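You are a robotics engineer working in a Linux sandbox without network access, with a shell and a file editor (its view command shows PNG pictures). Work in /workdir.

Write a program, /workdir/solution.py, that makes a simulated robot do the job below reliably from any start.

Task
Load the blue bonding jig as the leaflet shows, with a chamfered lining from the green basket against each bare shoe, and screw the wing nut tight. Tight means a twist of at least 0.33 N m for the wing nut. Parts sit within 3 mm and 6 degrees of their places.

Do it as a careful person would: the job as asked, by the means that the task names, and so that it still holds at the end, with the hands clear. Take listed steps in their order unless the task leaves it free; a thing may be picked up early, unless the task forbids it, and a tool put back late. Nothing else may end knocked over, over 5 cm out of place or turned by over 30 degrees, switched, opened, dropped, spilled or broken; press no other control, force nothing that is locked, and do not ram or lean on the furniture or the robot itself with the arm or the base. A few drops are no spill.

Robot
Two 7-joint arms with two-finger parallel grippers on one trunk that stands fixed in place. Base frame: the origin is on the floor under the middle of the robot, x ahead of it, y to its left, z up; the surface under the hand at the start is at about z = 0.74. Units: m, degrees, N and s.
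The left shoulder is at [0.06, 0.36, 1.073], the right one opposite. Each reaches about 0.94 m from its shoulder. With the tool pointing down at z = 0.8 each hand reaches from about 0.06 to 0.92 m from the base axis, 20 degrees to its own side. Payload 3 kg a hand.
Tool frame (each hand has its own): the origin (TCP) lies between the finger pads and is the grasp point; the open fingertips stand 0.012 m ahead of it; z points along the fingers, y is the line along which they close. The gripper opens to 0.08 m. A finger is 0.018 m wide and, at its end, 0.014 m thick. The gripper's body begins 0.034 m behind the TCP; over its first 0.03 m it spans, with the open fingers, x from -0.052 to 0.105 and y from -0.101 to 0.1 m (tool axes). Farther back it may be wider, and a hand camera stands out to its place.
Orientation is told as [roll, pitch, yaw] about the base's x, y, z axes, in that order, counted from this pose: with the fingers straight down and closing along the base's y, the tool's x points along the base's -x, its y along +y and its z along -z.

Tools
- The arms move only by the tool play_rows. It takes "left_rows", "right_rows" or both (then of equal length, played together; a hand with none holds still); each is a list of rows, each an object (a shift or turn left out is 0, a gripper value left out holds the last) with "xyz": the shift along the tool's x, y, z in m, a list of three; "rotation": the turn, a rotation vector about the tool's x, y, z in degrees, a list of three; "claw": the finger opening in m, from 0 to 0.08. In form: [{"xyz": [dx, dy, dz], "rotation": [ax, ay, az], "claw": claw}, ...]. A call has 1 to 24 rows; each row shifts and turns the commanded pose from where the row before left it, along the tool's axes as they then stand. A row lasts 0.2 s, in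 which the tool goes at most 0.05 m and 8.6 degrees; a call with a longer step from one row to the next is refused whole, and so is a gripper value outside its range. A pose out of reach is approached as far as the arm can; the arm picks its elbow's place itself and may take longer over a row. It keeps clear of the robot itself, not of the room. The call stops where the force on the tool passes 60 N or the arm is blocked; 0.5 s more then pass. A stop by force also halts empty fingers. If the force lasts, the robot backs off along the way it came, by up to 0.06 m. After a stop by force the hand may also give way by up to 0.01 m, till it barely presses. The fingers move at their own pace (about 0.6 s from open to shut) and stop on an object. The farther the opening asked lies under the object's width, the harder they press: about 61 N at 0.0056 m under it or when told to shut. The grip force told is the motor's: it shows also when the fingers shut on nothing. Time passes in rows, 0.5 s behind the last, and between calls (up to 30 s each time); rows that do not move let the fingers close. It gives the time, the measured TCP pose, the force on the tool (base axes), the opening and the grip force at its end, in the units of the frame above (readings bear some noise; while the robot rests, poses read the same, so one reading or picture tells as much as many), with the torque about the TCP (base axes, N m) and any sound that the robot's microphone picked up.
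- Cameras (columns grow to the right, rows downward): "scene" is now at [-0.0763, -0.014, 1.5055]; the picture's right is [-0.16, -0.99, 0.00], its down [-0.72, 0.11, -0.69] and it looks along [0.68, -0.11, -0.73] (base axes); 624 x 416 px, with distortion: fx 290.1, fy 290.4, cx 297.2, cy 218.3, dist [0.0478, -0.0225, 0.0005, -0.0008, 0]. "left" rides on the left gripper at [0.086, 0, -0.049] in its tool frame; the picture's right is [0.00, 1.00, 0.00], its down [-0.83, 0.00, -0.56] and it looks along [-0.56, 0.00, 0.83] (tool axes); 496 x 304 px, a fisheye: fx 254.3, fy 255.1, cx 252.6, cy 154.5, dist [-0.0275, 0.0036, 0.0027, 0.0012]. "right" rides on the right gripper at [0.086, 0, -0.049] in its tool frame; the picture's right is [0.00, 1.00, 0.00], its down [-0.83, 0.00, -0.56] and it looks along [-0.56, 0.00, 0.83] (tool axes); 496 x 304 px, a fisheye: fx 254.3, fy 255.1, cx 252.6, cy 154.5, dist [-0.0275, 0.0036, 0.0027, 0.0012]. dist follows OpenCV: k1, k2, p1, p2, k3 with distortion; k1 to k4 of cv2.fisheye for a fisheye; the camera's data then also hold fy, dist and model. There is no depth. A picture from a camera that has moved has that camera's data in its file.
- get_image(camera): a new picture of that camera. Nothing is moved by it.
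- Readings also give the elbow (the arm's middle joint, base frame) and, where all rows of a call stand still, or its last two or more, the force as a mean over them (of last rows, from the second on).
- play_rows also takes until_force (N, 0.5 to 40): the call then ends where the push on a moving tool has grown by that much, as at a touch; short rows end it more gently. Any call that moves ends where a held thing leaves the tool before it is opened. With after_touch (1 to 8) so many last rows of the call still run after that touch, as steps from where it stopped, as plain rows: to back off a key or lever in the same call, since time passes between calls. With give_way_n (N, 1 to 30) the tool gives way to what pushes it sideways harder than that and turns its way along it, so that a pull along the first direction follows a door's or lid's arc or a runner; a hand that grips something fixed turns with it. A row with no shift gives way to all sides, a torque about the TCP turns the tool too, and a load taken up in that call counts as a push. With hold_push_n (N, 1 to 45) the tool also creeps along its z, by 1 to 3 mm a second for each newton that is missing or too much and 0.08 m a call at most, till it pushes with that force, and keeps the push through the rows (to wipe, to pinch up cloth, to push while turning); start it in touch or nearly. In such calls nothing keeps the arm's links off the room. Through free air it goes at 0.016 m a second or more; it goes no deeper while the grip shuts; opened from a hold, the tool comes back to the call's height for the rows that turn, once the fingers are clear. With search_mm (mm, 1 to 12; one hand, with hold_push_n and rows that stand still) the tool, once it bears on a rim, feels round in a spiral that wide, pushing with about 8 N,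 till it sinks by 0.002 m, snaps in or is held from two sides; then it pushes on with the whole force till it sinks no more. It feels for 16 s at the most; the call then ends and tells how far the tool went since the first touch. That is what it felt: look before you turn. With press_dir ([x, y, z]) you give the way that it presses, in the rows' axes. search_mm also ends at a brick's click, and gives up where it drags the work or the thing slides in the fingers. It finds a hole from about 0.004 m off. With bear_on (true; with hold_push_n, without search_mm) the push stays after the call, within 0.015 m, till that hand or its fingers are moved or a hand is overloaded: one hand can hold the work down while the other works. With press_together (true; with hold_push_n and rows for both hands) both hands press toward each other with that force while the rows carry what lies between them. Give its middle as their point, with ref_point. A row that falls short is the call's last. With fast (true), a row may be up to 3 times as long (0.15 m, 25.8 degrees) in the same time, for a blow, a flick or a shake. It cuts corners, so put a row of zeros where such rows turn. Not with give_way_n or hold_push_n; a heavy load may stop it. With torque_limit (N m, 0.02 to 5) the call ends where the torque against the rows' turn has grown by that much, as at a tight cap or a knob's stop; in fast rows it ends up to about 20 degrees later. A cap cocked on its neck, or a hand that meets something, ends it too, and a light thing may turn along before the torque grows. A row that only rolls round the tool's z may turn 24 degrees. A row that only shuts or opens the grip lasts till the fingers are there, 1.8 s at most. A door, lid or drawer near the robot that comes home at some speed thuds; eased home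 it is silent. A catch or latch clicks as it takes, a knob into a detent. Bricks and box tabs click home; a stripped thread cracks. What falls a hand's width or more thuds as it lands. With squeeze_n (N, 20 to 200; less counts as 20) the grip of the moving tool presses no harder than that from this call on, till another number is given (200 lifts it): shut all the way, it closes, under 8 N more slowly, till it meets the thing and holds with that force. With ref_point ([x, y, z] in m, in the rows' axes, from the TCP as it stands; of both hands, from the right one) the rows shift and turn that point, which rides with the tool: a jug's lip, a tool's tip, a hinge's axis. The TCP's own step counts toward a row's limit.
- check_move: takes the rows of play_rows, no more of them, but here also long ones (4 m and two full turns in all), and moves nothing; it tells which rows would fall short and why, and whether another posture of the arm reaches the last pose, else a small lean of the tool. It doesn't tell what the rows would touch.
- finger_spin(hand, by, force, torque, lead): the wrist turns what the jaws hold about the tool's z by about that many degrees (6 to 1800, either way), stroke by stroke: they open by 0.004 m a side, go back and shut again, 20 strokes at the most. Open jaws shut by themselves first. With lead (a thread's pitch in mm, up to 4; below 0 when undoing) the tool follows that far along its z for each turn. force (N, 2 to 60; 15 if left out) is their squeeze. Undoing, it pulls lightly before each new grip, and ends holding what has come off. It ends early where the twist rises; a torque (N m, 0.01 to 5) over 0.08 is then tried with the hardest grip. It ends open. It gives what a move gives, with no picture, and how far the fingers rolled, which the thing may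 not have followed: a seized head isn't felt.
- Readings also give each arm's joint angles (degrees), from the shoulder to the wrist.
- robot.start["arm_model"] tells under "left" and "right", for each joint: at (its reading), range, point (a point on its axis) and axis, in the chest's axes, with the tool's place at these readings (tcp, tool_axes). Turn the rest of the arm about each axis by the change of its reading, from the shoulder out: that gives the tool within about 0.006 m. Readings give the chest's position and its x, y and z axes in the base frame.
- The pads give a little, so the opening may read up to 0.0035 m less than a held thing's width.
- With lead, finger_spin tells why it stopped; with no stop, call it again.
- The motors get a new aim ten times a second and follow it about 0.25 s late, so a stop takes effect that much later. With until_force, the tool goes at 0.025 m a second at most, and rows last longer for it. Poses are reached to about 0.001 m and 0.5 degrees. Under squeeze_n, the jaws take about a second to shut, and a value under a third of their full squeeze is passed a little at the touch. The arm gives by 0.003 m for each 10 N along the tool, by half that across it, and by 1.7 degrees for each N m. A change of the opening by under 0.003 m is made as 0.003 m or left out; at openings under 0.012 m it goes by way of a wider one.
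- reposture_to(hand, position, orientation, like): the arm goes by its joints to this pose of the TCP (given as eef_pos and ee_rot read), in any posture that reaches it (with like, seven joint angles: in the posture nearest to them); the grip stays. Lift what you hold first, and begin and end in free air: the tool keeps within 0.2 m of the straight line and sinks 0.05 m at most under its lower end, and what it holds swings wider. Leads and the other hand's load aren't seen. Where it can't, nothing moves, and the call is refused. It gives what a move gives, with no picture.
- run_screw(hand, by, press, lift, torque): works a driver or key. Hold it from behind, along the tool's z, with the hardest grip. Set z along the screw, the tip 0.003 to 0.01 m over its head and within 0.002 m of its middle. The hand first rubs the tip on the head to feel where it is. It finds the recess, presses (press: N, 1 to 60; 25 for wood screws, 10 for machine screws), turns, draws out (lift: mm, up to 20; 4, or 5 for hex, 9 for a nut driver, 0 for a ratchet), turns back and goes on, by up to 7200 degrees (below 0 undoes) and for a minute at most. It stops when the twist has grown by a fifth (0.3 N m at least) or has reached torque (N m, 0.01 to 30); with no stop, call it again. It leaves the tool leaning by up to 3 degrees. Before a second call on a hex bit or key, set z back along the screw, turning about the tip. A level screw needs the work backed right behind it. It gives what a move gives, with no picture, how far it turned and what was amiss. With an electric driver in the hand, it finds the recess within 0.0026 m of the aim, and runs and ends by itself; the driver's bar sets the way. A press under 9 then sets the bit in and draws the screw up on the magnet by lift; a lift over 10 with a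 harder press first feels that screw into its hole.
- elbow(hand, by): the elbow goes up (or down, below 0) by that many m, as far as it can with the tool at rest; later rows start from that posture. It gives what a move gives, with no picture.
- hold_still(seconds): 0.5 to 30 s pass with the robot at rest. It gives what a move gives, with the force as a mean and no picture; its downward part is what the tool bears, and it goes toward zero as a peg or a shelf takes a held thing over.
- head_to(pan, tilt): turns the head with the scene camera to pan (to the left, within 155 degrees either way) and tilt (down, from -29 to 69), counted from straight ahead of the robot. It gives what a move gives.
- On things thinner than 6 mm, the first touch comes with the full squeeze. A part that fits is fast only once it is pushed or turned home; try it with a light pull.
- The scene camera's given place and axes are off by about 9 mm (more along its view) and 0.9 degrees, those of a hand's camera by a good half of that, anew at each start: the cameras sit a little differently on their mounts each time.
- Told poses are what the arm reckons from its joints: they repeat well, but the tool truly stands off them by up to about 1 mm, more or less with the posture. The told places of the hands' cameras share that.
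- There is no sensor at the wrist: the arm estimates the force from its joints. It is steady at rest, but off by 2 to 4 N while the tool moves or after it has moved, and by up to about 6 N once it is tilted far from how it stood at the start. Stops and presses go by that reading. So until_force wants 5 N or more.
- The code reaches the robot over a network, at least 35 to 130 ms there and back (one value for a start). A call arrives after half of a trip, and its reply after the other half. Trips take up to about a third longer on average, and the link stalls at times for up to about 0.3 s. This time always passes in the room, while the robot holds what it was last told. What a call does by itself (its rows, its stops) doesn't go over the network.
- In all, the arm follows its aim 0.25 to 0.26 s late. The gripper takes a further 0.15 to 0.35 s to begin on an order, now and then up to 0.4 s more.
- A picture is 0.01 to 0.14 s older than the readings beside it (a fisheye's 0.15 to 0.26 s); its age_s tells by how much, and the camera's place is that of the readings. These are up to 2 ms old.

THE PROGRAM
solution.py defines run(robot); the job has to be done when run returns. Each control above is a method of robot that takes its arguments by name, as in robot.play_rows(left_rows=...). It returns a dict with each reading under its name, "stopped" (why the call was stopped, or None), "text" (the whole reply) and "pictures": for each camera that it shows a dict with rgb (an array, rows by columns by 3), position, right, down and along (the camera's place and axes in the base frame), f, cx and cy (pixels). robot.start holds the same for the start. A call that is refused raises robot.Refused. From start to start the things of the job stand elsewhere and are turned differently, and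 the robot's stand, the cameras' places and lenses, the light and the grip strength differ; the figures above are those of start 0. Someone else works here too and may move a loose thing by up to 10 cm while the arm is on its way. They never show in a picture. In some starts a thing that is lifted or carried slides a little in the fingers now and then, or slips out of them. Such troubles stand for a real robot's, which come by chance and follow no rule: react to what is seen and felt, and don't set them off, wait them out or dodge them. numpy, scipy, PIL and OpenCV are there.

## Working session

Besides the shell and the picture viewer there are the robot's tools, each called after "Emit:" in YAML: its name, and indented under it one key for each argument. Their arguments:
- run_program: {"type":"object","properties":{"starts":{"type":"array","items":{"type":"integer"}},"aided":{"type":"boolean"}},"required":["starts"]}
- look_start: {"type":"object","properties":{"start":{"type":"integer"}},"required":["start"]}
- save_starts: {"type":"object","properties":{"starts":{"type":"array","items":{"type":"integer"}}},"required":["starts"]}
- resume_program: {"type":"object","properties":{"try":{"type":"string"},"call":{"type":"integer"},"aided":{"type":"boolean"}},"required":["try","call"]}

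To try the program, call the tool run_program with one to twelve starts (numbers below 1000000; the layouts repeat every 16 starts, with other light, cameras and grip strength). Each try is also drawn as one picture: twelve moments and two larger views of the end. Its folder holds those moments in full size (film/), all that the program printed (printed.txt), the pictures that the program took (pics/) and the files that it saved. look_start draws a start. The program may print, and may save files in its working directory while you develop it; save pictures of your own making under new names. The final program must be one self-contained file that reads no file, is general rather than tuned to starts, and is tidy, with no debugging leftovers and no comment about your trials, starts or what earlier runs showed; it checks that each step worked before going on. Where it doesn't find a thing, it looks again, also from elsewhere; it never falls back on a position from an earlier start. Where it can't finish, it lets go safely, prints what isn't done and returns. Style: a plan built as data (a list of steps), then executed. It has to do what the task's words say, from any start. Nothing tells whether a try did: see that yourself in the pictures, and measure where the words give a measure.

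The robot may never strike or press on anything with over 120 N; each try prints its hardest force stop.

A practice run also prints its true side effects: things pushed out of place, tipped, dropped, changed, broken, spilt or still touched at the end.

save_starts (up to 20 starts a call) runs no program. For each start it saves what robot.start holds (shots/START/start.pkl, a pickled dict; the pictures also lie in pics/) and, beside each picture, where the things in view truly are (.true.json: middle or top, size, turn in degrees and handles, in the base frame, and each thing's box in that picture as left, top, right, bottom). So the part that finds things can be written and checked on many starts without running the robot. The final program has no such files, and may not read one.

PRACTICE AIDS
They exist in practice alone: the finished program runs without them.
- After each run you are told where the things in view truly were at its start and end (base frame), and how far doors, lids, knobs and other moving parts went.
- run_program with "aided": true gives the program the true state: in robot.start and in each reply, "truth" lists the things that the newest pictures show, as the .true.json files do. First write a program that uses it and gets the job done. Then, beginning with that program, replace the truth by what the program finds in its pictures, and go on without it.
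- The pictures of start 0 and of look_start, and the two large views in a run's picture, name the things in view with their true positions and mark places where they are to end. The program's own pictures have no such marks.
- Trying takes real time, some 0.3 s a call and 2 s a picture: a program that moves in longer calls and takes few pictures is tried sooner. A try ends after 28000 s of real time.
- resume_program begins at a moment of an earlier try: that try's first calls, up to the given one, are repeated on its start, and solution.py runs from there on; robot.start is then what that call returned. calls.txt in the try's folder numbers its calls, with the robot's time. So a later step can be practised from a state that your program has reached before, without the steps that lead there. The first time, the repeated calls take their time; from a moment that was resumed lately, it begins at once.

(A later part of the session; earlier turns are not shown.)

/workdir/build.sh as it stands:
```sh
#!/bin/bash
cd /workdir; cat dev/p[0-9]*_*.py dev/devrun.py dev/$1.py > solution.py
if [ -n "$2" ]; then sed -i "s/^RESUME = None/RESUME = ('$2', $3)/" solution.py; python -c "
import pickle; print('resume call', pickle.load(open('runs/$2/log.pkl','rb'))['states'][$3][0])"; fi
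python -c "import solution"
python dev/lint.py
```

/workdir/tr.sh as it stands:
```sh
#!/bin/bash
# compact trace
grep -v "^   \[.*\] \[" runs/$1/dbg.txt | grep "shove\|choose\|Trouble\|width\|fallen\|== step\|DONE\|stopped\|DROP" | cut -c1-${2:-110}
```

View /workdir/v/a.png

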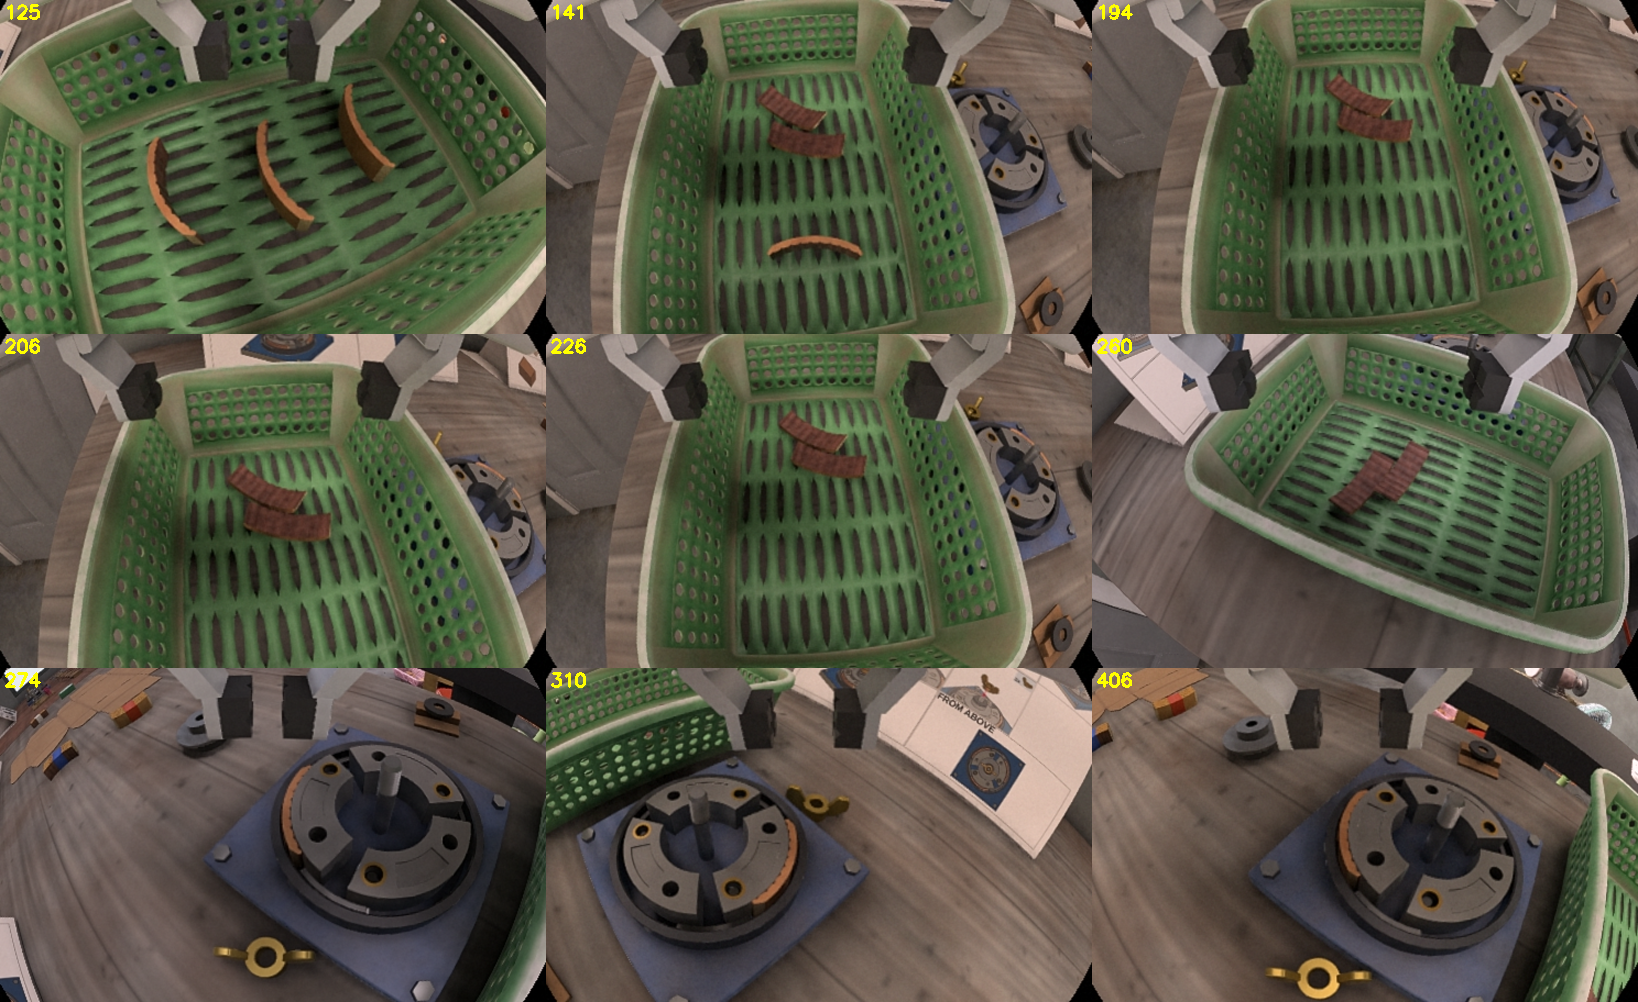

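```bash
cd /workdir; ./build.sh t3
```

```text
unused {'WING'}
```

Emit:
run_program:
  starts: [101]

```text
start 101: the program ran to its end; ended at 633 s after 338 calls; force stops 0; side effects: none; picture: runs/055_start101/film.png
truly, at the start (base frame, m): clamp ring middle [0.711, -0.201, 0.752], turned 86.0 degrees; spreader cone middle [0.575, -0.163, 0.758], turned -96.0 degrees; chamfered lining middle [0.506, 0.184, 0.758], turned -4.0 degrees; bare clutch shoe middle [0.45, -0.087, 0.755], turned 121.0 degrees; chamfered lining middle [0.561, 0.196, 0.758], turned 3.0 degrees; bare clutch shoe middle [0.45, -0.169, 0.755], turned -60.0 degrees; chamfered lining middle [0.616, 0.188, 0.758], turned 10.0 degrees; bare clutch shoe middle [0.476, -0.27, 0.755], turned 147.0 degrees; thick washer middle [0.422, -0.005, 0.759], turned 111.0 degrees; wing nut middle [0.667, 0.021, 0.756], turned -47.0 degrees; red-taped bundle middle [0.601, -0.333, 0.755], turned 85.0 degrees; washer rest middle [0.422, -0.005, 0.751], turned -69.0 degrees; green basket middle [0.563, 0.191, 0.783], turned 2.0 degrees; blue-taped bundle middle [0.727, -0.371, 0.755], turned -93.0 degrees; brown mailer left inner wall middle [0.571, -0.437, 0.746], turned to 0.0 degrees (shut 90.0, open 0.0); brown mailer left wall top middle [0.574, -0.468, 0.746], turned to 0.0 degrees (shut 90.0, open 0.0)
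truly, at the end (base frame, m): clamp ring middle [0.573, 0.019, 0.766], turned 105.0 degrees; spreader cone middle [0.574, 0.019, 0.779], turned -69.0 degrees; chamfered lining middle [0.527, 0.014, 0.769], turned -174.0 degrees; bare clutch shoe middle [0.587, 0.048, 0.769], turned 66.0 degrees; chamfered lining middle [0.593, 0.062, 0.769], turned 67.0 degrees; bare clutch shoe middle [0.593, -0.007, 0.769], turned -53.0 degrees; chamfered lining middle [0.602, -0.018, 0.769], turned -53.0 degrees; bare clutch shoe middle [0.542, 0.015, 0.769], turned -174.0 degrees; thick washer middle [0.573, 0.018, 0.794], turned 100.0 degrees; wing nut middle [0.573, 0.019, 0.807], turned 172.0 degrees; brown mailer front wall middle [0.505, -0.632, 0.746], turned to 0.0 degrees (shut 90.0, open 0.0); brown mailer right front ear middle [0.519, -0.751, 0.746], turned to -0.0 degrees (shut 90.0, open 0.0); brown mailer left front ear middle [0.493, -0.514, 0.746], turned to -0.0 degrees (shut 90.0, open 0.0); brown mailer middle [0.591, -0.623, 0.746], turned -84.0 degrees
truly, parts that move: brown mailer left inner wall turns from 90 (shut) to 0 (open) degrees: 0 at the start, 0 to 0 on the way, 0 at the end; brown mailer left wall top turns from 90 (shut) to 0 (open) degrees: 0 at the start, 0 to 0 on the way, 0 at the end; brown mailer front wall turns from 90 (shut) to 0 (open) degrees: 0 at the start, 0 to 0 on the way, 0 at the end; brown mailer right front ear turns from 90 (shut) to 0 (open) degrees: -0 at the start, -0 to -0 on the way, -0 at the end; brown mailer left front ear turns from 90 (shut) to 0 (open) degrees: -0 at the start, -0 to -0 on the way, -0 at the end; brown mailer left outer wall turns from 90 (shut) to 0 (open) degrees: 0 at the start, 0 to 0 on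 the way, 0 at the end; brown mailer left back ear turns from 90 (shut) to 0 (open) degrees: 0 at the start, 0 to 0 on the way, 0 at the end
Trouble: the right arm was held up: stopped in row 6 (right hand): the held thing left the tool; the commanded pose is now the measured one.
ALL DONE
```

```bash
cd /workdir; cat runs/054_start101/pics/226_right.json; echo; sed -n 1,58p dev/p3_vision.py; sed -n '/^class Space/,/^def colours/p' dev/p4_find.py; ./tr.sh 055_start101 140 | sed -n 14,40p
```

```text
{"position": [0.4625, 0.2094, 0.9366], "right": [0.0372, 0.9993, 0.0001], "down": [0.8764, -0.0327, 0.4805], "along": [0.4801, -0.0179, -0.877], "f": 254.3, "cx": 252.6, "cy": 154.5, "fy": 255.1, "dist": [-0.0275, 0.0036, 0.0027, 0.0012], "model": "fisheye", "age_s": 0.173}


# ---------------------------------------------------------------- pictures

class View:
    """A picture with its camera; mount corrects the camera's told pose."""

    def __init__(self, picture, mount=np.eye(4)):
        self.rgb = np.asarray(picture["rgb"], np.float32)
        axes = np.array([picture[k] for k in ("right", "down", "along")], float).T
        self.told = shift(*picture["position"])
        self.told[:3, :3] = Rotation.from_matrix(axes).as_matrix()
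        self.pose = self.told @ mount
        self.focal = np.array([picture["f"], picture.get("fy", picture["f"])], float)
        self.centre = np.array([picture["cx"], picture["cy"]], float)
        self.dist = np.array(picture.get("dist", np.zeros(5)), float)
        self.fisheye = picture.get("model") == "fisheye"
        self.usable = np.ones(self.rgb.shape[:2], np.uint8)
        self.usable[:3] = self.usable[-3:] = self.usable[:, :3] = self.usable[:, -3:] = 0
        if self.fisheye:
            rows, cols = np.indices(self.usable.shape)
            self.usable[np.hypot(cols - self.centre[0], rows - self.centre[1]) > 0.95 * self.focal[0]] = 0
        self.fingers, self.fields = [], {}

    def pixels(self, points):
        """Where points given in the camera's frame show in the picture."""
        x, y, z = np.moveaxis(points, -1, 0)
        if self.fisheye:
            off = np.hypot(x, y) + 1e-12
            angle = np.arctan2(off, z)
            scale = angle * np.polyval([*self.dist[3::-1], 1], angle ** 2) / off
            flat = np.stack([x * scale, y * scale], -1)
        else:
            k1, k2, p1, p2, k3 = self.dist
            x, y = x / np.maximum(z, 1e-6), y / np.maximum(z, 1e-6)
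            r2 = np.minimum(x * x + y * y, 2.0)
            scale = np.polyval([k3, k2, k1, 1], r2)
            flat = np.stack([x * scale + 2 * p1 * x * y + p2 * (r2 + 2 * x * x),
                             y * scale + 2 * p2 * x * y + p1 * (r2 + 2 * y * y)], -1)
        return np.clip(flat * self.focal + self.centre, -9999, 9999)

    def project(self, points):
        return self.pixels(carry(inv(self.pose), points))

    def sample(self, pixels, image=None, method=cv2.INTER_CUBIC):
        image = self.rgb if image is None else image
        grid = pixels.astype(np.float32).reshape(len(pixels), -1, 2)
        return cv2.remap(image, grid, None, method).reshape(pixels.shape[:-1] + image.shape[2:])

    def shows(self, pixels):
        return self.sample(pixels, self.usable, cv2.INTER_NEAREST) > 0

    def edges(self, blur):
        if blur not in self.fields:
            self.fields[blur] = edge_field(self.rgb, blur) * self.usable[..., None]
        return self.fields[blur]

    def neutral(self):
class Space:
    """The room over a piece of the table, with the edges of a hue that views show there and no known body explains."""
    CELL, HALF, RISE, BORDER, WAYS = 0.002, 60, 33, 34, polar(1, np.arange(0, 360, 45))

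    def __init__(self, views, centre, bodies, hues):
        self.views, self.centre, self.edges = views, centre, []
        side = np.arange(-self.HALF - self.BORDER, self.HALF + self.BORDER + 1)
        z, y, x = np.meshgrid(np.arange(self.RISE + self.BORDER), side, side, indexing="ij")
        self.cells = centre + self.CELL * np.stack([x, y, z], -1)
        known = np.zeros(z.shape, bool)
        at = self.index(np.vstack([carry(pose, shape.points) for shape, pose in bodies]))
        known[tuple(at[np.all((at >= 0) & (at < z.shape), 1)].T)] = True
        unknown, inner = ~maximum_filter(known, 3), slice(self.BORDER, -self.BORDER)
        borne = (z <= maximum_filter((z * known).max(0), 25) + 8)[:self.RISE:2, inner, inner]
        self.borne = borne[borne.any((1, 2))]       # where a part's lowest point can be without hanging in the air
        for view in views:
            free = view.usable.copy()
            for shape, pose in view.fingers:
                cv2.fillConvexPoly(free, cv2.convexHull(view.project(carry(pose, shape.points)).astype(np.int32)), 0)
            hued = has_hue(tints(cv2.GaussianBlur(view.rgb, (0, 0), 1.0), view.neutral()), hues).astype(np.uint8)
            field = view.edges(2.0) * (cv2.erode(free, np.ones((9, 9))) & cv2.dilate(hued, np.ones((9, 9))))[..., None]
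            found = np.stack([view.sample(view.project(layer), field, cv2.INTER_LINEAR) for layer in self.cells])
            self.edges.append([(100 * found @ way * unknown).astype(np.int16) for way in self.WAYS])

    def index(self, points):
        return np.round((points - self.cells[0, 0, 0]) / self.CELL).astype(int)[:, ::-1]

    def best_places(self, shape, pose, count):
        """Where a shape, turned as at a pose that stands on the origin, fits all the views best: scores and poses."""
        pose, high, wide = shift(*self.centre) @ pose, 2 * len(self.borne), 2 * self.HALF + 1
        scores, tried = np.zeros(self.borne.shape, np.int16), 1
        for view, edges in zip(self.views, self.edges):
            points, wanted = expected_edges(view, shape, pose, [], 100)
            tried += len(points)
            cells = self.index(points) - [0, self.HALF, self.HALF]
            for (z, y, x), way in zip(cells, np.argmax(wanted @ self.WAYS.T, 1)):
                scores += edges[way][z:z + high:2, y:y + wide, x:x + wide]
        scores *= self.borne
        for _ in range(count):
            z, y, x = np.unravel_index(scores.argmax(), scores.shape)
            yield scores.max() / tried, shift(*self.CELL * np.array([x - self.HALF, y - self.HALF, 2 * z])) @ pose
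            scores[:, max(y - 6, 0):y + 7, max(x - 6, 0):x + 7] = 0


def colours(view, shape, pose, others):
DBG choose right [ 0.  57.6  4.5] 24 lean 0 0 0 0
DBG width 6.199999999999999
== step 6 stand the first lining between a shoe and the ring call 93 cpu 32
DBG choose right [ 47.94 -19.37  11.63] 22 lean 0 0 6 6
DBG width 3.8
== step 7 stand the second lining between a shoe and the ring call 119 cpu 43
DBG choose right [51.7   0.   11.63] 22 lean 0 0 15 6
DBG width 3.8
== step 8 stand the third lining between a shoe and the ring call 145 cpu 55
DBG choose right [51.7   0.   12.25] 22 lean 0 0 22 12
DBG width 3.8
== step 9 put the spreader cone on the stud call 167 cpu 62
DBG choose right [ 0.   0.  18.5] 44 lean 0 0 0 0
DBG fallen 1.74 [ 502. -209.  758.] 0; 1.03 [ 502. -209.  761.] 179; 1.03 [ 502. -209.  761.] 179;
DBG choose right [ 0.   0.  18.5] 44 lean 0 0 0 0
DBG width 29.4
   [184] stopped: stopped in row 6 (right hand): the held thing left the tool; the commanded pose is now the measured one
Trouble: the right arm was held up: stopped in row 6 (right hand): the held thing left the tool; the commanded pose is now the measured one.
DBG fallen 1.71 [ 537. -184.  757.] 1; 0.99 [ 538. -184.  758.] 176; 0.99 [ 538. -184.  758.] 176;
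DBG choose right [ 0.   0.  18.5] 44 lean 0 0 0 0
DBG width 29.2
== step 10 put the washer on the cone call 213 cpu 73
DBG choose right [ 0.  0. -4.] 44 lean 0 0 0 0
DBG width 28.6
== step 11 start the wing nut on its thread call 233 cpu 76
DBG choose right [19.  0. 15.] 18 lean 0 0 0 0
DBG width 3.5
```

```bash
cd /workdir && cp bak/final1.py solution.py && wc solution.py && ls dev | head -150 | tr '\n' ' ' && cat dev/final.sh 2>/dev/null || cat final.sh; ls
```

```text
  2201  14105 115743 solution.py
base.py c1.py c10.py c11.py c12.py c13.py c14.py c15.py c16.py c17.py c18.py c19.py c2.py c20.py c21.py c22.py c23.py c24.py c25.py c26.py c27.py c28.py c29.py c3.py c30.py c31.py c32.py c33.py c34.py c35.py c36.py c37.py c38.py c4.py c40.py c41.py c42.py c43.py c44.py c45.py c46.py c5.py c50.py c51.py c52.py c53.py c54.py c55.py c56.py c6.py c60.py c61.py c62.py c63.py c64.py c65.py c66.py c67.py c68.py c69.py c7.py c70.py c8.py c9.py cases cs.py d1.py d2.py d3.py d4.py d5.py d6.py data.py devrun.py dv.py e1.py e30.py e31.py e32.py e33.py e34.py e35.py e36.py e37.py e38.py e39.py e47.py e48.py e49.py e50.py e51.py e52.py e53.py ed.py hues.pkl io_.py joints.npy lg.py lint.py m1.py m2.py m3.py m4.py m5.py m6.py mont.py o1.txt o2.txt p0_doc.py p1_geom.py p2_models.py p3_vision.py p4_find.py p5_hand.py p6_kinds.py p7_bench.py p8_job.py p9_run.py pp.py replay.py scenes.pkl shapefit.py t1.py t11.py t12.py t13.py t14.py t2.py t3.py t4.py t5.py t6.py t7.py t8.py t9.py #!/bin/bash
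cd /workdir; cat dev/p[0-9]*_*.py | grep -v 'print("DBG' > solution.py
python -c "import solution"; python dev/lint.py; wc solution.py; awk 'length>120' solution.py | wc -l
bak
build.sh
dev
final.sh
pics
runs
shots
sm.sh
solution.py
start0
tr.sh
v
```

```bash
cd /workdir && cat runs/054_start101/printed.txt | head -80; cat dev/p7_bench.py
```

```text
Done: find the jig.
Done: find the parts.
Done: put the first shoe on its pins.
Done: put the second shoe on its pins.
Done: put the third shoe on its pins.
Done: lay the clamp ring round the shoes.
Trouble: the right arm was held up: stopped in row 8 (right hand): the held thing left the tool; the commanded pose is now the measured one.
Done: stand the first lining between a shoe and the ring.
Trouble: no hand can bring the lining to its seat.
Trouble: no hand can bring the lining to its seat.
Trouble: no hand can bring the lining to its seat.
Trouble: no hand can bring the lining to its seat.
Trouble: the lining is not where it was seen.
Trouble: the lining is not where it was seen.
Trouble: the grip missed the lining.
Trouble: the grip missed the lining.
Trouble: the grip missed the lining.
Trouble: the grip missed the lining.
Trouble: the left arm was held up: the arm fell short.
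Trouble: the grip missed the lining.
Trouble: the lining is not where it was seen.
Trouble: the grip missed the lining.
Not done: stand the second lining between a shoe and the ring.
Not done: stand the third lining between a shoe and the ring.
Not done: put the spreader cone on the stud.
Not done: put the washer on the cone.
Not done: start the wing nut on its thread.
Not done: screw the wing nut tight.


# ---------------------------------------------------------------- what is known of the bench

TABLE_GUESS, BASKET_HEIGHT, SHOVE, LEEWAY = 0.74, 76.0, 30.0, 44.0
SURE, GOOD, FAIR = 1.45, 1.17, 0.92
RIM_INSIDE, RIM_OUTSIDE = (0.137, 0.090), (0.149, 0.102)
BASKET_WALLS = MM * np.vstack(
    [np.c_[wall, np.full(len(wall), z)] for z in (10, 25, 40, 55, 66, 76)
     for wall in [np.vstack(rounded(116 + z * 0.32, 70 + z * 0.3, 25))[::7]]]
    + [np.c_[rim, np.full(len(rim), z)] for z in (66, 76) for rim in [np.vstack(rounded(147, 100, 28))[::7]]])


def level(pose):
    return shift(*pose[:3, 3]) @ turn(z=heading(pose))


def misfit(kind, pose, wanted):
    """How far a part is from a pose: the distance of its middle (mm) and the angle (degrees) that matters."""
    off = inv(wanted) @ pose
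    angle = np.hypot(lean(off), wrap(heading(off), kind.period) if kind.period else 0)
    return np.linalg.norm(carry(off, kind.shape.middle) - kind.shape.middle) / MM, angle


def likeliest(views, part, others, freedom):
    """Of a part's fitted pose and those that it is easily mistaken for, the one that the views bear out best."""
    def support(pose):
        return np.mean([Match(v, v.pose, part.kind.shape, pose, [*others, *v.fingers], 2.0).support() for v in views])

    poses = [(support(part.pose), part.pose)]
    if poses[0][0] > 0.4:
        for rival in sorted((part.pose @ change for change in part.kind.lookalikes), key=support)[-3:]:
            rival = refine_in_all(views, part.kind.shape, rival, others, freedom, (2, 1.5))[0]
            poses.append((support(rival) - 0.02, rival))
    return max(poses, key=lambda pose: pose[0])


@dataclass(eq=False)
class Push:
    """A stroke of the fingertips that shifts a thing."""
    cost: float
    place: tuple                # where their lowest point meets it
    by: np.ndarray
    drags: bool = False         # they press on it from above, rather than against its side

    def is_like(self, other):
        return np.linalg.norm(np.r_[self.place, self.by] - np.r_[other.place, other.by]) < 6 * MM


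class Bench:
    """The jig, the table, the parts on both, and the other things that the hands must keep off."""

    def __init__(self):
        self.jig, self.table, self.basket, self.rest = None, TABLE_GUESS, None, None
        self.boards, self.loose, self.placed = [], [], []
        self.ground = []            # places that are known to be on the table
        self.tilted = []            # the poses other than upright at which the part in work has been set down
        self.astray = None          # a part that has left its known place, where it was last seen or felt
        self.homes = {}             # where the basket and the washer's rest stood before anything was pushed

    # ------------------------------------------------------------ room

    def set_jig(self, pose):
        self.jig, self.table = level(pose), pose[2, 3] - (PLATE_THICK + 0.4) * MM

    def from_stud(self, points):
        return np.linalg.norm(points[..., :2] - self.jig[:2, 3], axis=-1)

    def bodies(self, without=None):
        """What may hide a thing from a camera."""
        return [(JIG, self.jig)] + [part.body for part in self.placed + self.loose if part is not without]

    def clouds(self, without=None, margin=0.0):
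        """What a hand must keep off, each with its margin; the jig with its load comes last."""
        clouds = [(board, 12.0) for board in self.boards]
        if self.basket not in (None, without):
            clouds.append((carry(self.basket.pose, BASKET_WALLS), 4.0))
        if self.rest is not None:
            clouds.append((carry(self.rest, REST.cloud), 0.7))
        clouds += [(p.cloud, 1.5) for p in self.loose if p is not without]
        work = [carry(self.jig, JIG.cloud)] + [p.cloud for p in self.placed if p is not without]
        return [(points, max(least, margin)) for points, least in clouds + [(np.vstack(work), 0.7)]]

    def solids(self, without=None):
        return np.vstack([points for points, _ in self.clouds(without)])

    def floor(self, point):
        """The height of the table or, within the basket, of its bottom."""
        return self.table + BASKET_FLOOR * MM * self.in_basket(point)

    def table_cost(self, tool, boxes):
        """What it costs to have the hand this low; infinite where it comes too close to the table."""
        body = (lowest(tool, BODY_BOXES) - self.table) / MM
        return 0.1 * max(45 - body, 0) if body > 8 and lowest(tool, boxes) > self.floor(tool[:3, 3]) + MM else np.inf

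    def in_basket(self, points, half=(0.122, 0.076)):
        return np.all(np.abs(carry(inv(self.basket.pose), points)[..., :2]) < half, -1)

    def screened(self, points, eye):
        """The share of the points that the basket's wall hides from an eye."""
        heights, rim = points[..., 2:], self.table + BASKET_HEIGHT * MM
        at_rim = points + (eye - points) * np.clip((rim - heights) / (eye[2] - heights), 0, 1)
        return np.mean(np.where(self.in_basket(points), ~self.in_basket(at_rim, RIM_INSIDE),
                                self.in_basket(at_rim, RIM_OUTSIDE)))

    def behind_boards(self, point):
        """Whether a point lies at a leaflet's foot or beyond its line, as seen from the jig before it."""
        for start, *_, end in (board[board[:, 2] < self.table + MM] for board in self.boards):
            back = np.cross(UP, end - start) / np.linalg.norm(end - start)
            if self.from_stud((start + end) / 2) < 0.6 and (self.jig[:3, 3] - start) @ back < -0.15:
                if (point - start) @ back > -0.02:
                    return True
        return False

    def spots_round(self, place):
        """Spots on the table to look at, those nearest to a place first."""
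        spots = np.r_[place[:2], self.table] + grid(450, 450, 0, step=150)
        spots = sorted(spots, key=lambda spot: np.linalg.norm(spot - place) + 0.1 * self.from_stud(spot))
        return [spot for spot in spots if self.from_stud(spot) < 0.55 and not self.behind_boards(spot)]

    def free_seats(self, kind, seats):
        """The seats that hold no part of this kind yet, those next to the basket first."""
        taken = [part.pose for part in self.placed if part.kind is kind]
        seats = [seat for seat in self.jig @ seats if all(misfit(kind, pose, seat)[0] > 15 for pose in taken)]
        return sorted(seats, key=lambda seat: np.linalg.norm(carry(seat, kind.shape.middle) - self.basket.middle))

    def free_places(self, part):
        """Lists of poses at which a part could be set down, well inside the table and clear of other things."""
        kind = part.kind
        hollows = [carry(self.basket.pose, grid(100, 60, 0, step=20)), *(ring.middle for ring in self.known(RINGS))]
        taken = cKDTree(np.vstack([self.solids(without=part), *hollows])[:, :2])
        ground = np.vstack([*self.ground, carry(self.jig, JIG.points), carry(self.basket.pose, BASKET_WALLS)])
        hull = cv2.convexHull(ground[:, :2].astype(np.float32))
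        spots = np.r_[self.jig[:2, 3], self.table] + grid(240, 240, 0, step=15)
        inland = np.array([cv2.pointPolygonTest(hull, tuple(spot[:2]), True) for spot in spots])
        room = taken.query(spots[:, :2])[0] - np.linalg.norm(kind.shape.points - kind.shape.middle, axis=1).max()
        merit = np.minimum(room, 0.06) + 0.6 * np.minimum(inland, 0.05) - 0.2 * self.from_stud(spots)
        merit[(room < 0.008) | (inland < -0.01) | (self.from_stud(spots) > 0.24)] = -np.inf
        best = []
        while len(best) < 3 and np.isfinite(merit.max()):
            best.append(spots[merit.argmax()])
            merit[np.linalg.norm(spots - best[-1], axis=1) < 0.09] = -np.inf
        for tilt, spot in itertools.product([UPRIGHT, *kind.tilts], best):
            poses = [shift(*spot) @ kind.lying(turned) for turned in kind.headings(tilt, 30)]
            yield [pose for pose in poses if abs(pose[0, 2]) < 0.6
                   and not any(np.allclose(pose[:3, :3], used[:3, :3]) for used in self.tilted)]

    def stays_home(self, shape, pose, by):
        """Whether the basket or the washer's rest would still be close to its place after a shift."""
        return np.linalg.norm(pose[:3, 3] + by - self.homes.setdefault(shape, pose[:3, 3])) < LEEWAY * MM

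    def ways_out(self, part):
        """The pushes that give a part more room."""
        others, cloud, middle = cKDTree(self.solids()), part.cloud, part.middle
        inland = self.basket.pose if self.in_basket(middle) else self.jig
        bearers = [(shape, pose) for shape, pose in (self.basket.body, (REST, self.rest))
                   if pose is inland or (pose is not None and np.linalg.norm(middle - pose[:3, 3]) < 0.04)]
        nearest = lambda point: cloud[np.linalg.norm((cloud - point)[:, :2], axis=1).argmin()]
        tops = [nearest(middle), nearest(0.35 * middle + 0.65 * nearest(inland[:3, 3]))]
        arched = part.kind is LININGS and part.pose[2, 0] > 0.7
        for angle in heading(inland) + np.arange(0, 360, 30):
            by = turn(z=angle)[:3, 0] * SHOVE * MM
            room = [others.query(cloud + 2 * MM * UP + share * by)[0].min() / MM for share in np.linspace(0, 1, 5)]
            inward = (inland[:3, 3] - middle) @ by / np.linalg.norm(inland[:3, 3] - middle) / MM
            if (min(room) < min(room[0], 3) - 1 or (self.in_basket(middle) and inward < SHOVE / 3)
                    or not all(self.stays_home(*bearer, 0.75 * by) for bearer in bearers)):
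                continue
            cost = 0.4 * max(45 - room[-1], 0) + 0.25 * (SHOVE - inward)
            ahead, aside, _ = carry(turn(z=-angle), cloud - middle).T / MM
            rear = middle + ahead[abs(aside) < 6].min() / SHOVE * by
            if not (arched and abs(part.pose[:3, 1] @ by) > 0.7 * SHOVE * MM):      # the fingers would ride up its back
                yield Push(cost, (*rear[:2], cloud[:, 2].min() + 1.8 * MM), by)
                yield Push(cost + 4, (*rear[:2], cloud[abs(aside) < 6, 2].max() - 4 * MM), by)
            if part.kind is not NUTS:
                yield from (Push(cost + 12, (*top[:2], cloud[:, 2].max() + 2 * MM), by, drags=True) for top in tops)

    def ways_aside(self, part):
        """The push that takes the basket a little away from a part beside it, if it meets nothing."""
        basket, others = self.basket.pose, self.solids(without=self.basket)
        side = basket @ turn(z=np.copysign(90, carry(inv(basket), part.middle)[1]))
        by = -(LEEWAY - 4) * MM * side[:3, 0]
        beside = self.in_basket(part.middle, np.add(RIM_OUTSIDE, 0.11)) and not self.in_basket(part.middle)
        room = cKDTree(others[~self.in_basket(others)]).query(carry(basket, BASKET_WALLS) + by)[0].min()
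        if beside and room > 0.015 and self.stays_home(BASKET, basket, by):
            yield Push(0.0, carry(side, (RIM_OUTSIDE[1] + 0.021, 0, (BASKET_HEIGHT - 12) * MM)), by)

    def ways_home(self, lining):
        """The push, just over the shoes, that brings the raised end of a lining down from a rib."""
        side = np.sign(lining.pose[2, 1])
        end = level(lining.pose) @ turn(z=34.6 * side) @ shift(x=52 * MM)
        yield Push(0.0, (*end[:2, 3], self.jig[2, 3] + (SHOE_HEIGHT + 2) * MM), -20 * MM * side * end[:3, 1])

    # ------------------------------------------------------------ parts that lie about

    def known(self, kind):
        if kind is BASKETS:
            return [self.basket] if self.basket.quality else []
        return [part for part in self.loose if part.kind is kind]

    def lose(self, part):
        self.loose.remove(part)
        self.astray = replace(part)

    def can_lie(self, part):
        """Whether a part touches the table, the jig or another part, without being sunk into the first two."""
        cloud = part.cloud
        over_table = cloud[:, 2].min() - self.table
        if over_table < -5 * MM or np.mean(JIG.holds(carry(inv(self.jig), cloud + 4 * MM * UP))) > 0.04:
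            return False
        return over_table < 6 * MM or cKDTree(self.solids()).query(cloud)[0].min() < 6 * MM

    def judge(self, view, part, match, others):
        """The quality of a part's fit, which is 0 if too little shows or its hue is wrong."""
        kind = part.kind
        thing, ground = colours(view, *part.body, others)
        standing_out = np.dot(kind.tint, thing - ground)
        too_pale = kind.hues != GREY and standing_out < 0.25 * any(kind.tint)
        if match.count < 0.35 * len(kind.shape.points) or not has_hue(thing, kind.hues) or too_pale:
            return 0.0
        outline = best_shift([view], kind.shape, [part.pose], np.zeros((1, 3)), others)[0]
        return match.support() + outline + 0.5 * np.clip(standing_out, 0, 1)

    def fit(self, views, guess, others, reaches):
        """Fit a part in some views and judge it."""
        pose, matches = refine_in_all(views, *guess.body, others, guess.freedom, reaches)
        if guess.kind.lookalikes:
            pose = likeliest(views, replace(guess, pose=pose), others, guess.freedom)[1]
            matches = refine_in_all(views, guess.kind.shape, pose, others, guess.freedom, ())[1]
        part = replace(guess, pose=pose)
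        qualities = [self.judge(view, part, match, others) for view, match in zip(views, matches)]
        part.quality = np.mean(sorted(qualities)[-2:])
        return part

    def examine(self, view, guess, span, others):
        """Fit a part within span (mm) of a guess."""
        turns = (0, -6, 6, -12, 12) if guess.kind.period and guess.kind is not BASKETS else (0,)
        pose = best_shift([view], guess.kind.shape, [about(guess.middle, turn(z=a)) @ guess.pose for a in turns],
                          grid(span, span, 0, step=span / 8), others)[1]
        return self.fit([view], replace(guess, pose=pose), others, (3, 2, 1.5))

    def notice(self, view, kind):
        """Add the parts of this kind that a view shows standing on the table or in the basket."""
        centre = view.pose[:3, 3] + view.pose[:3, 2] * (self.table - view.pose[2, 3]) / view.pose[2, 2]
        area = Map(centre, 0.27, 0.004 if kind is BASKETS else 0.0015)
        yaws = np.arange(0, kind.period, {LININGS: 7.5, SHOES: 7.5, BASKETS: 3}.get(kind, 15)) if kind.period else [0]
        for floor in kind.floors:
            for pose in scan(view, area, kind.shape, kind.tint, self.table + floor * MM, yaws,
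                             {LININGS: 7, SHOES: 5, BASKETS: 1}.get(kind, 3)):
                guess = Part(kind, pose)
                if kind is LININGS and not self.in_basket(guess.middle):
                    continue
                part = self.examine(view, guess, 12, [])
                if part.quality > GOOD and np.linalg.norm(part.middle - view.pose[:3, 3]) < 0.42:
                    rest = self.rest_in([view], part.middle, 4, [part.body]) if kind is WASHERS and floor else None
                    part.quality += 0.3 * (rest is not None)
                    self.add(part)
                    if rest is not None and part in self.loose:
                        self.rest = rest
                        return

    def notice_fallen(self, views, spot):
        """Add the part that has gone astray if the views show it near a spot, whichever way up and whatever on."""
        kind, others, found = self.astray.kind, self.bodies(), []
        space, quality = Space(views, spot, others, kind.hues), lambda part: part.quality

        def try_at(pose):
            part = self.fit(views, Part(kind, pose, tumbled=True), others, (4, 3, 2, 1.5))
            if all(np.linalg.norm(part.middle - p.middle) > 0.012 for p in self.placed + self.loose if p.kind is kind):
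                found.append(part)

        for leanings in ([UPRIGHT], *([turn(*polar(angle, way)) for way in range(0, 360, 60)] for angle in (18, 38))):
            first = len(found)
            for tilt in (UPRIGHT, *kind.rests):
                poses = [kind.lying(turned) for leaning in leanings for turned in kind.headings(leaning @ tilt, 10)]
                count = 4 if len(poses) == 1 else 1
                places = [place for pose in poses for place in space.best_places(kind.shape, pose, count)]
                for _, pose in sorted(places, key=lambda place: -place[0])[:4]:
                    try_at(pose)
            for part in sorted(found[first:], key=quality)[-2:]:
                if 0.5 < part.quality < SURE:
                    try_at(best_turn(views, *part.body, (12, 8, 8, 5, 5, 3), grid(3, 3, 3, step=1.5), others))
            part = max(filter(self.can_lie, found), key=quality, default=None)
            print("DBG fallen", *(f"{p.quality:.2f} {(p.middle / MM).round()} {lean(p.pose):.0f}{'' if self.can_lie(p) else '!'};" for p in sorted(found, key=lambda p: -p.quality)[:3]))
            if part and part.quality > SURE:
                break
        if part and part.quality > GOOD:
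            self.add(self.settled(part))

    def settled(self, part):
        """A part that is seen on the bare floor, at just the tilt that it must have there; any other as it is."""
        kind, floor = part.kind, self.floor(part.middle)
        for rest, pose in itertools.product((UPRIGHT, *kind.rests), kind.spun(part.pose)):
            up = pose[:3, :3] @ rest[2, :3]
            if up[2] > np.cos(np.radians(4.5)) and part.cloud[:, 2].min() < floor + 1.2 * MM:
                turned = turn(*np.degrees(np.cross(up, UP))) @ pose
                return Part(kind, shift(*part.middle[:2], floor) @ kind.lying(turned), part.quality)
        return part

    def add(self, part):
        """Keep a sighting, unless a better one or the loaded jig has its place."""
        if part.kind is BASKETS:
            self.basket = part
            return
        rivals = [other for other in self.loose
                  if max(other.overlap(part), part.overlap(other)) > (0.5 if part.tumbled or other.tumbled else 0.2)]
        rank = lambda p: p.quality + 0.45 * (p.kind is CONES)        # the cone's top looks like the washer
        on_plate = np.abs(carry(inv(self.jig), part.middle)[:2]).max() < PLATE * MM
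        if (all(rank(other) < rank(part) for other in rivals) and (part.tumbled or not on_plate)
                and not self.behind_boards(part.middle)):
            self.loose = [other for other in self.loose if other not in rivals] + [part]
            self.ground.append(part.middle)
            if self.astray and self.astray.kind is part.kind and all(other.kind is not part.kind for other in rivals):
                self.astray = None

    def rest_in(self, views, place, span, others, otherwise=None):
        """The pose of the washer's rest, if the views show it within span (mm) of a place."""
        poses = [shift(*place[:2], self.table) @ turn(z=yaw) for yaw in range(0, 180, 6)]
        pose = best_shift(views, REST, poses, grid(span, span, 0, step=2), others, blur=1.5)[1]
        pose, matches = refine_in_all(views, REST, pose, others, [2, 2, 0.4, 0.01, 0.01, 3], (3, 2, 1.5))
        return pose if np.mean([match.support() for match in matches]) > 0.52 else otherwise

    def look_again(self, view, part):
        """Bring a part's pose up to date; returns whether it is still there."""
        kind = part.kind
        seen = self.examine(view, part, 10, self.bodies(without=part))
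        print("DBG again", kind.name, round(seen.quality, 2), as_six(inv(part.pose) @ seen.pose))
        if seen.quality < FAIR:
            self.lose(part)
            return False
        part.pose, part.quality = seen.pose, seen.quality
        if kind is WASHERS and part.middle[2] > self.table + 10 * MM:
            self.rest = self.rest_in([view], part.middle, 4, [part.body], self.rest)
        for other in self.loose:
            if other is not part and np.linalg.norm(other.middle - part.middle) < 0.05:
                seen = self.examine(view, other, 6, self.bodies(without=other))
                other.pose = seen.pose if seen.quality > GOOD else other.pose
        return True

    def look_closely(self, view, part):
        """Fit a part once more, just before the grip; returns whether it is still there, as far as can be seen."""
        if self.screened(part.cloud, view.pose[:3, 3]) > 0.25:
            return True
        others, freedom = self.bodies(without=part), np.minimum(part.freedom, 1)
        pose, match = refine(view, *part.body, others, freedom, (7, 5, 3, 2, 1.5))
        print("DBG close", round(match.support(), 2), match.count, as_six(inv(part.pose) @ pose))
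        if match.support() > 0.5:
            part.pose = pose
        return match.support() > 0.4

    # ------------------------------------------------------------ parts in the hand and on the jig

    def jig_in(self, view, others):
        """The jig as this view has it, which takes up the arm's error at this pose."""
        others = [part.body for part in self.placed + self.loose] + others
        pose, match = refine(view, JIG, self.jig, others, [1.0, 1.0, 0.5, 0.15, 0.15, 0.3], (4, 3, 2, 1.5))
        return pose if match.count > 150 and match.support() > 0.45 else self.jig

    def held_in(self, view, kind, grip):
        """The pose in the tool of a part that may have slid or turned in its grip; None if it is not seen there."""
        shape, tool, others = kind.shape, view.tool, self.bodies()
        pad, gripped = tool @ shift(z=8 * MM), tool @ inv(grip.pose)
        slid = lambda x, pose: pad @ nudge(x) @ inv(pad) @ pose

        def fitted(start, doubt):
            x, (match,) = fit_edges(lambda x: [(view, view.pose, shape, slid(x, start), others + view.fingers)],
                                    [0.7, 0.4, 0.7, 1.5, 2.0, 1.5], (4, 3, 2, 1.5))
            sideways = as_six(inv(pad) @ slid(x, start) @ inv(gripped) @ pad)[0]
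            print("DBG held", round(match.support(), 2), match.count, as_six(inv(pad) @ slid(x, start) @ inv(gripped) @ pad))
            return match.support() - doubt * (1 + abs(sideways)), slid(x, start)

        overhang = carry(inv(grip.pose), shape.middle)[1]
        sags = np.sign(overhang) * np.arange(0, 19, 2) if abs(overhang) > 0.03 else [0]
        fits = [fitted(gripped, 0)]
        for twist in (0, 4, -4, 8, -8):
            poses = [slid([0, 0, 0, sag, swing, twist], gripped)
                     for sag in sags for swing in (0, -3, 3, -6, 6, -10, 10, -18, 18)]
            pose = best_shift([view], shape, poses, (grid(2, 1, 4) + 3 * MM * UP) @ tool[:3, :3].T, others)[1]
            fits.append(fitted(pose, 0.05))
            if max(support for support, _ in fits) > 0.76:
                break
            pose = best_turn([view], shape, pose, (4, 3, 2, 1), grid(1, 1, 1) @ tool[:3, :3].T, others)
            fits.append(fitted(pose, 0.05))
        support, pose = max(fits, key=lambda fit: fit[0])
        if kind is LININGS:
            fits = [likeliest([view], Part(kind, start), others, np.ones(6)) for start in (fits[0][1], pose)]
            support, pose = max([(support + 0.05, pose), *fits], key=lambda fit: fit[0])
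        return inv(tool) @ pose if support > 0.4 else None

    def seated_in(self, views, kind, seat):
        """The part near a seat as some views show it, and how far it is from that seat; the last view is a new one."""
        others, view = self.bodies(), views[-1]
        if kind is NUTS:
            poses = [seat @ turn(z=angle) for angle in range(0, 180, 4)]
            turned = best_shift([view], NUT, poses, grid(2, 2, 2), others, blur=1.5)[1]
            seat = seat @ turn(z=heading(inv(seat) @ turned))
        view.pose = self.jig @ inv(level(self.jig_in(view, [(kind.shape, seat)]))) @ view.pose
        perched = [best_shift(views, kind.shape, [seat @ perch], grid(4, 4, 6) + 5 * MM * UP, others)[1]
                   for perch in (UPRIGHT, *kind.perches)]
        fits, freedom = [], [1.5, 1.5, 1.5, 2, 2, 2 if kind.period else 0.01]
        for start in (seat, *perched):
            pose, matches = refine_in_all(views, kind.shape, start, others, freedom, (4, 3, 2, 1.5))
            fits.append(Part(kind, pose, np.mean([match.support() for match in matches]), tumbled=True))
        part = max(fits, key=lambda fit: fit.quality + 0.03 * (fit is fits[0]))
        return part, misfit(kind, part.pose, seat)
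```

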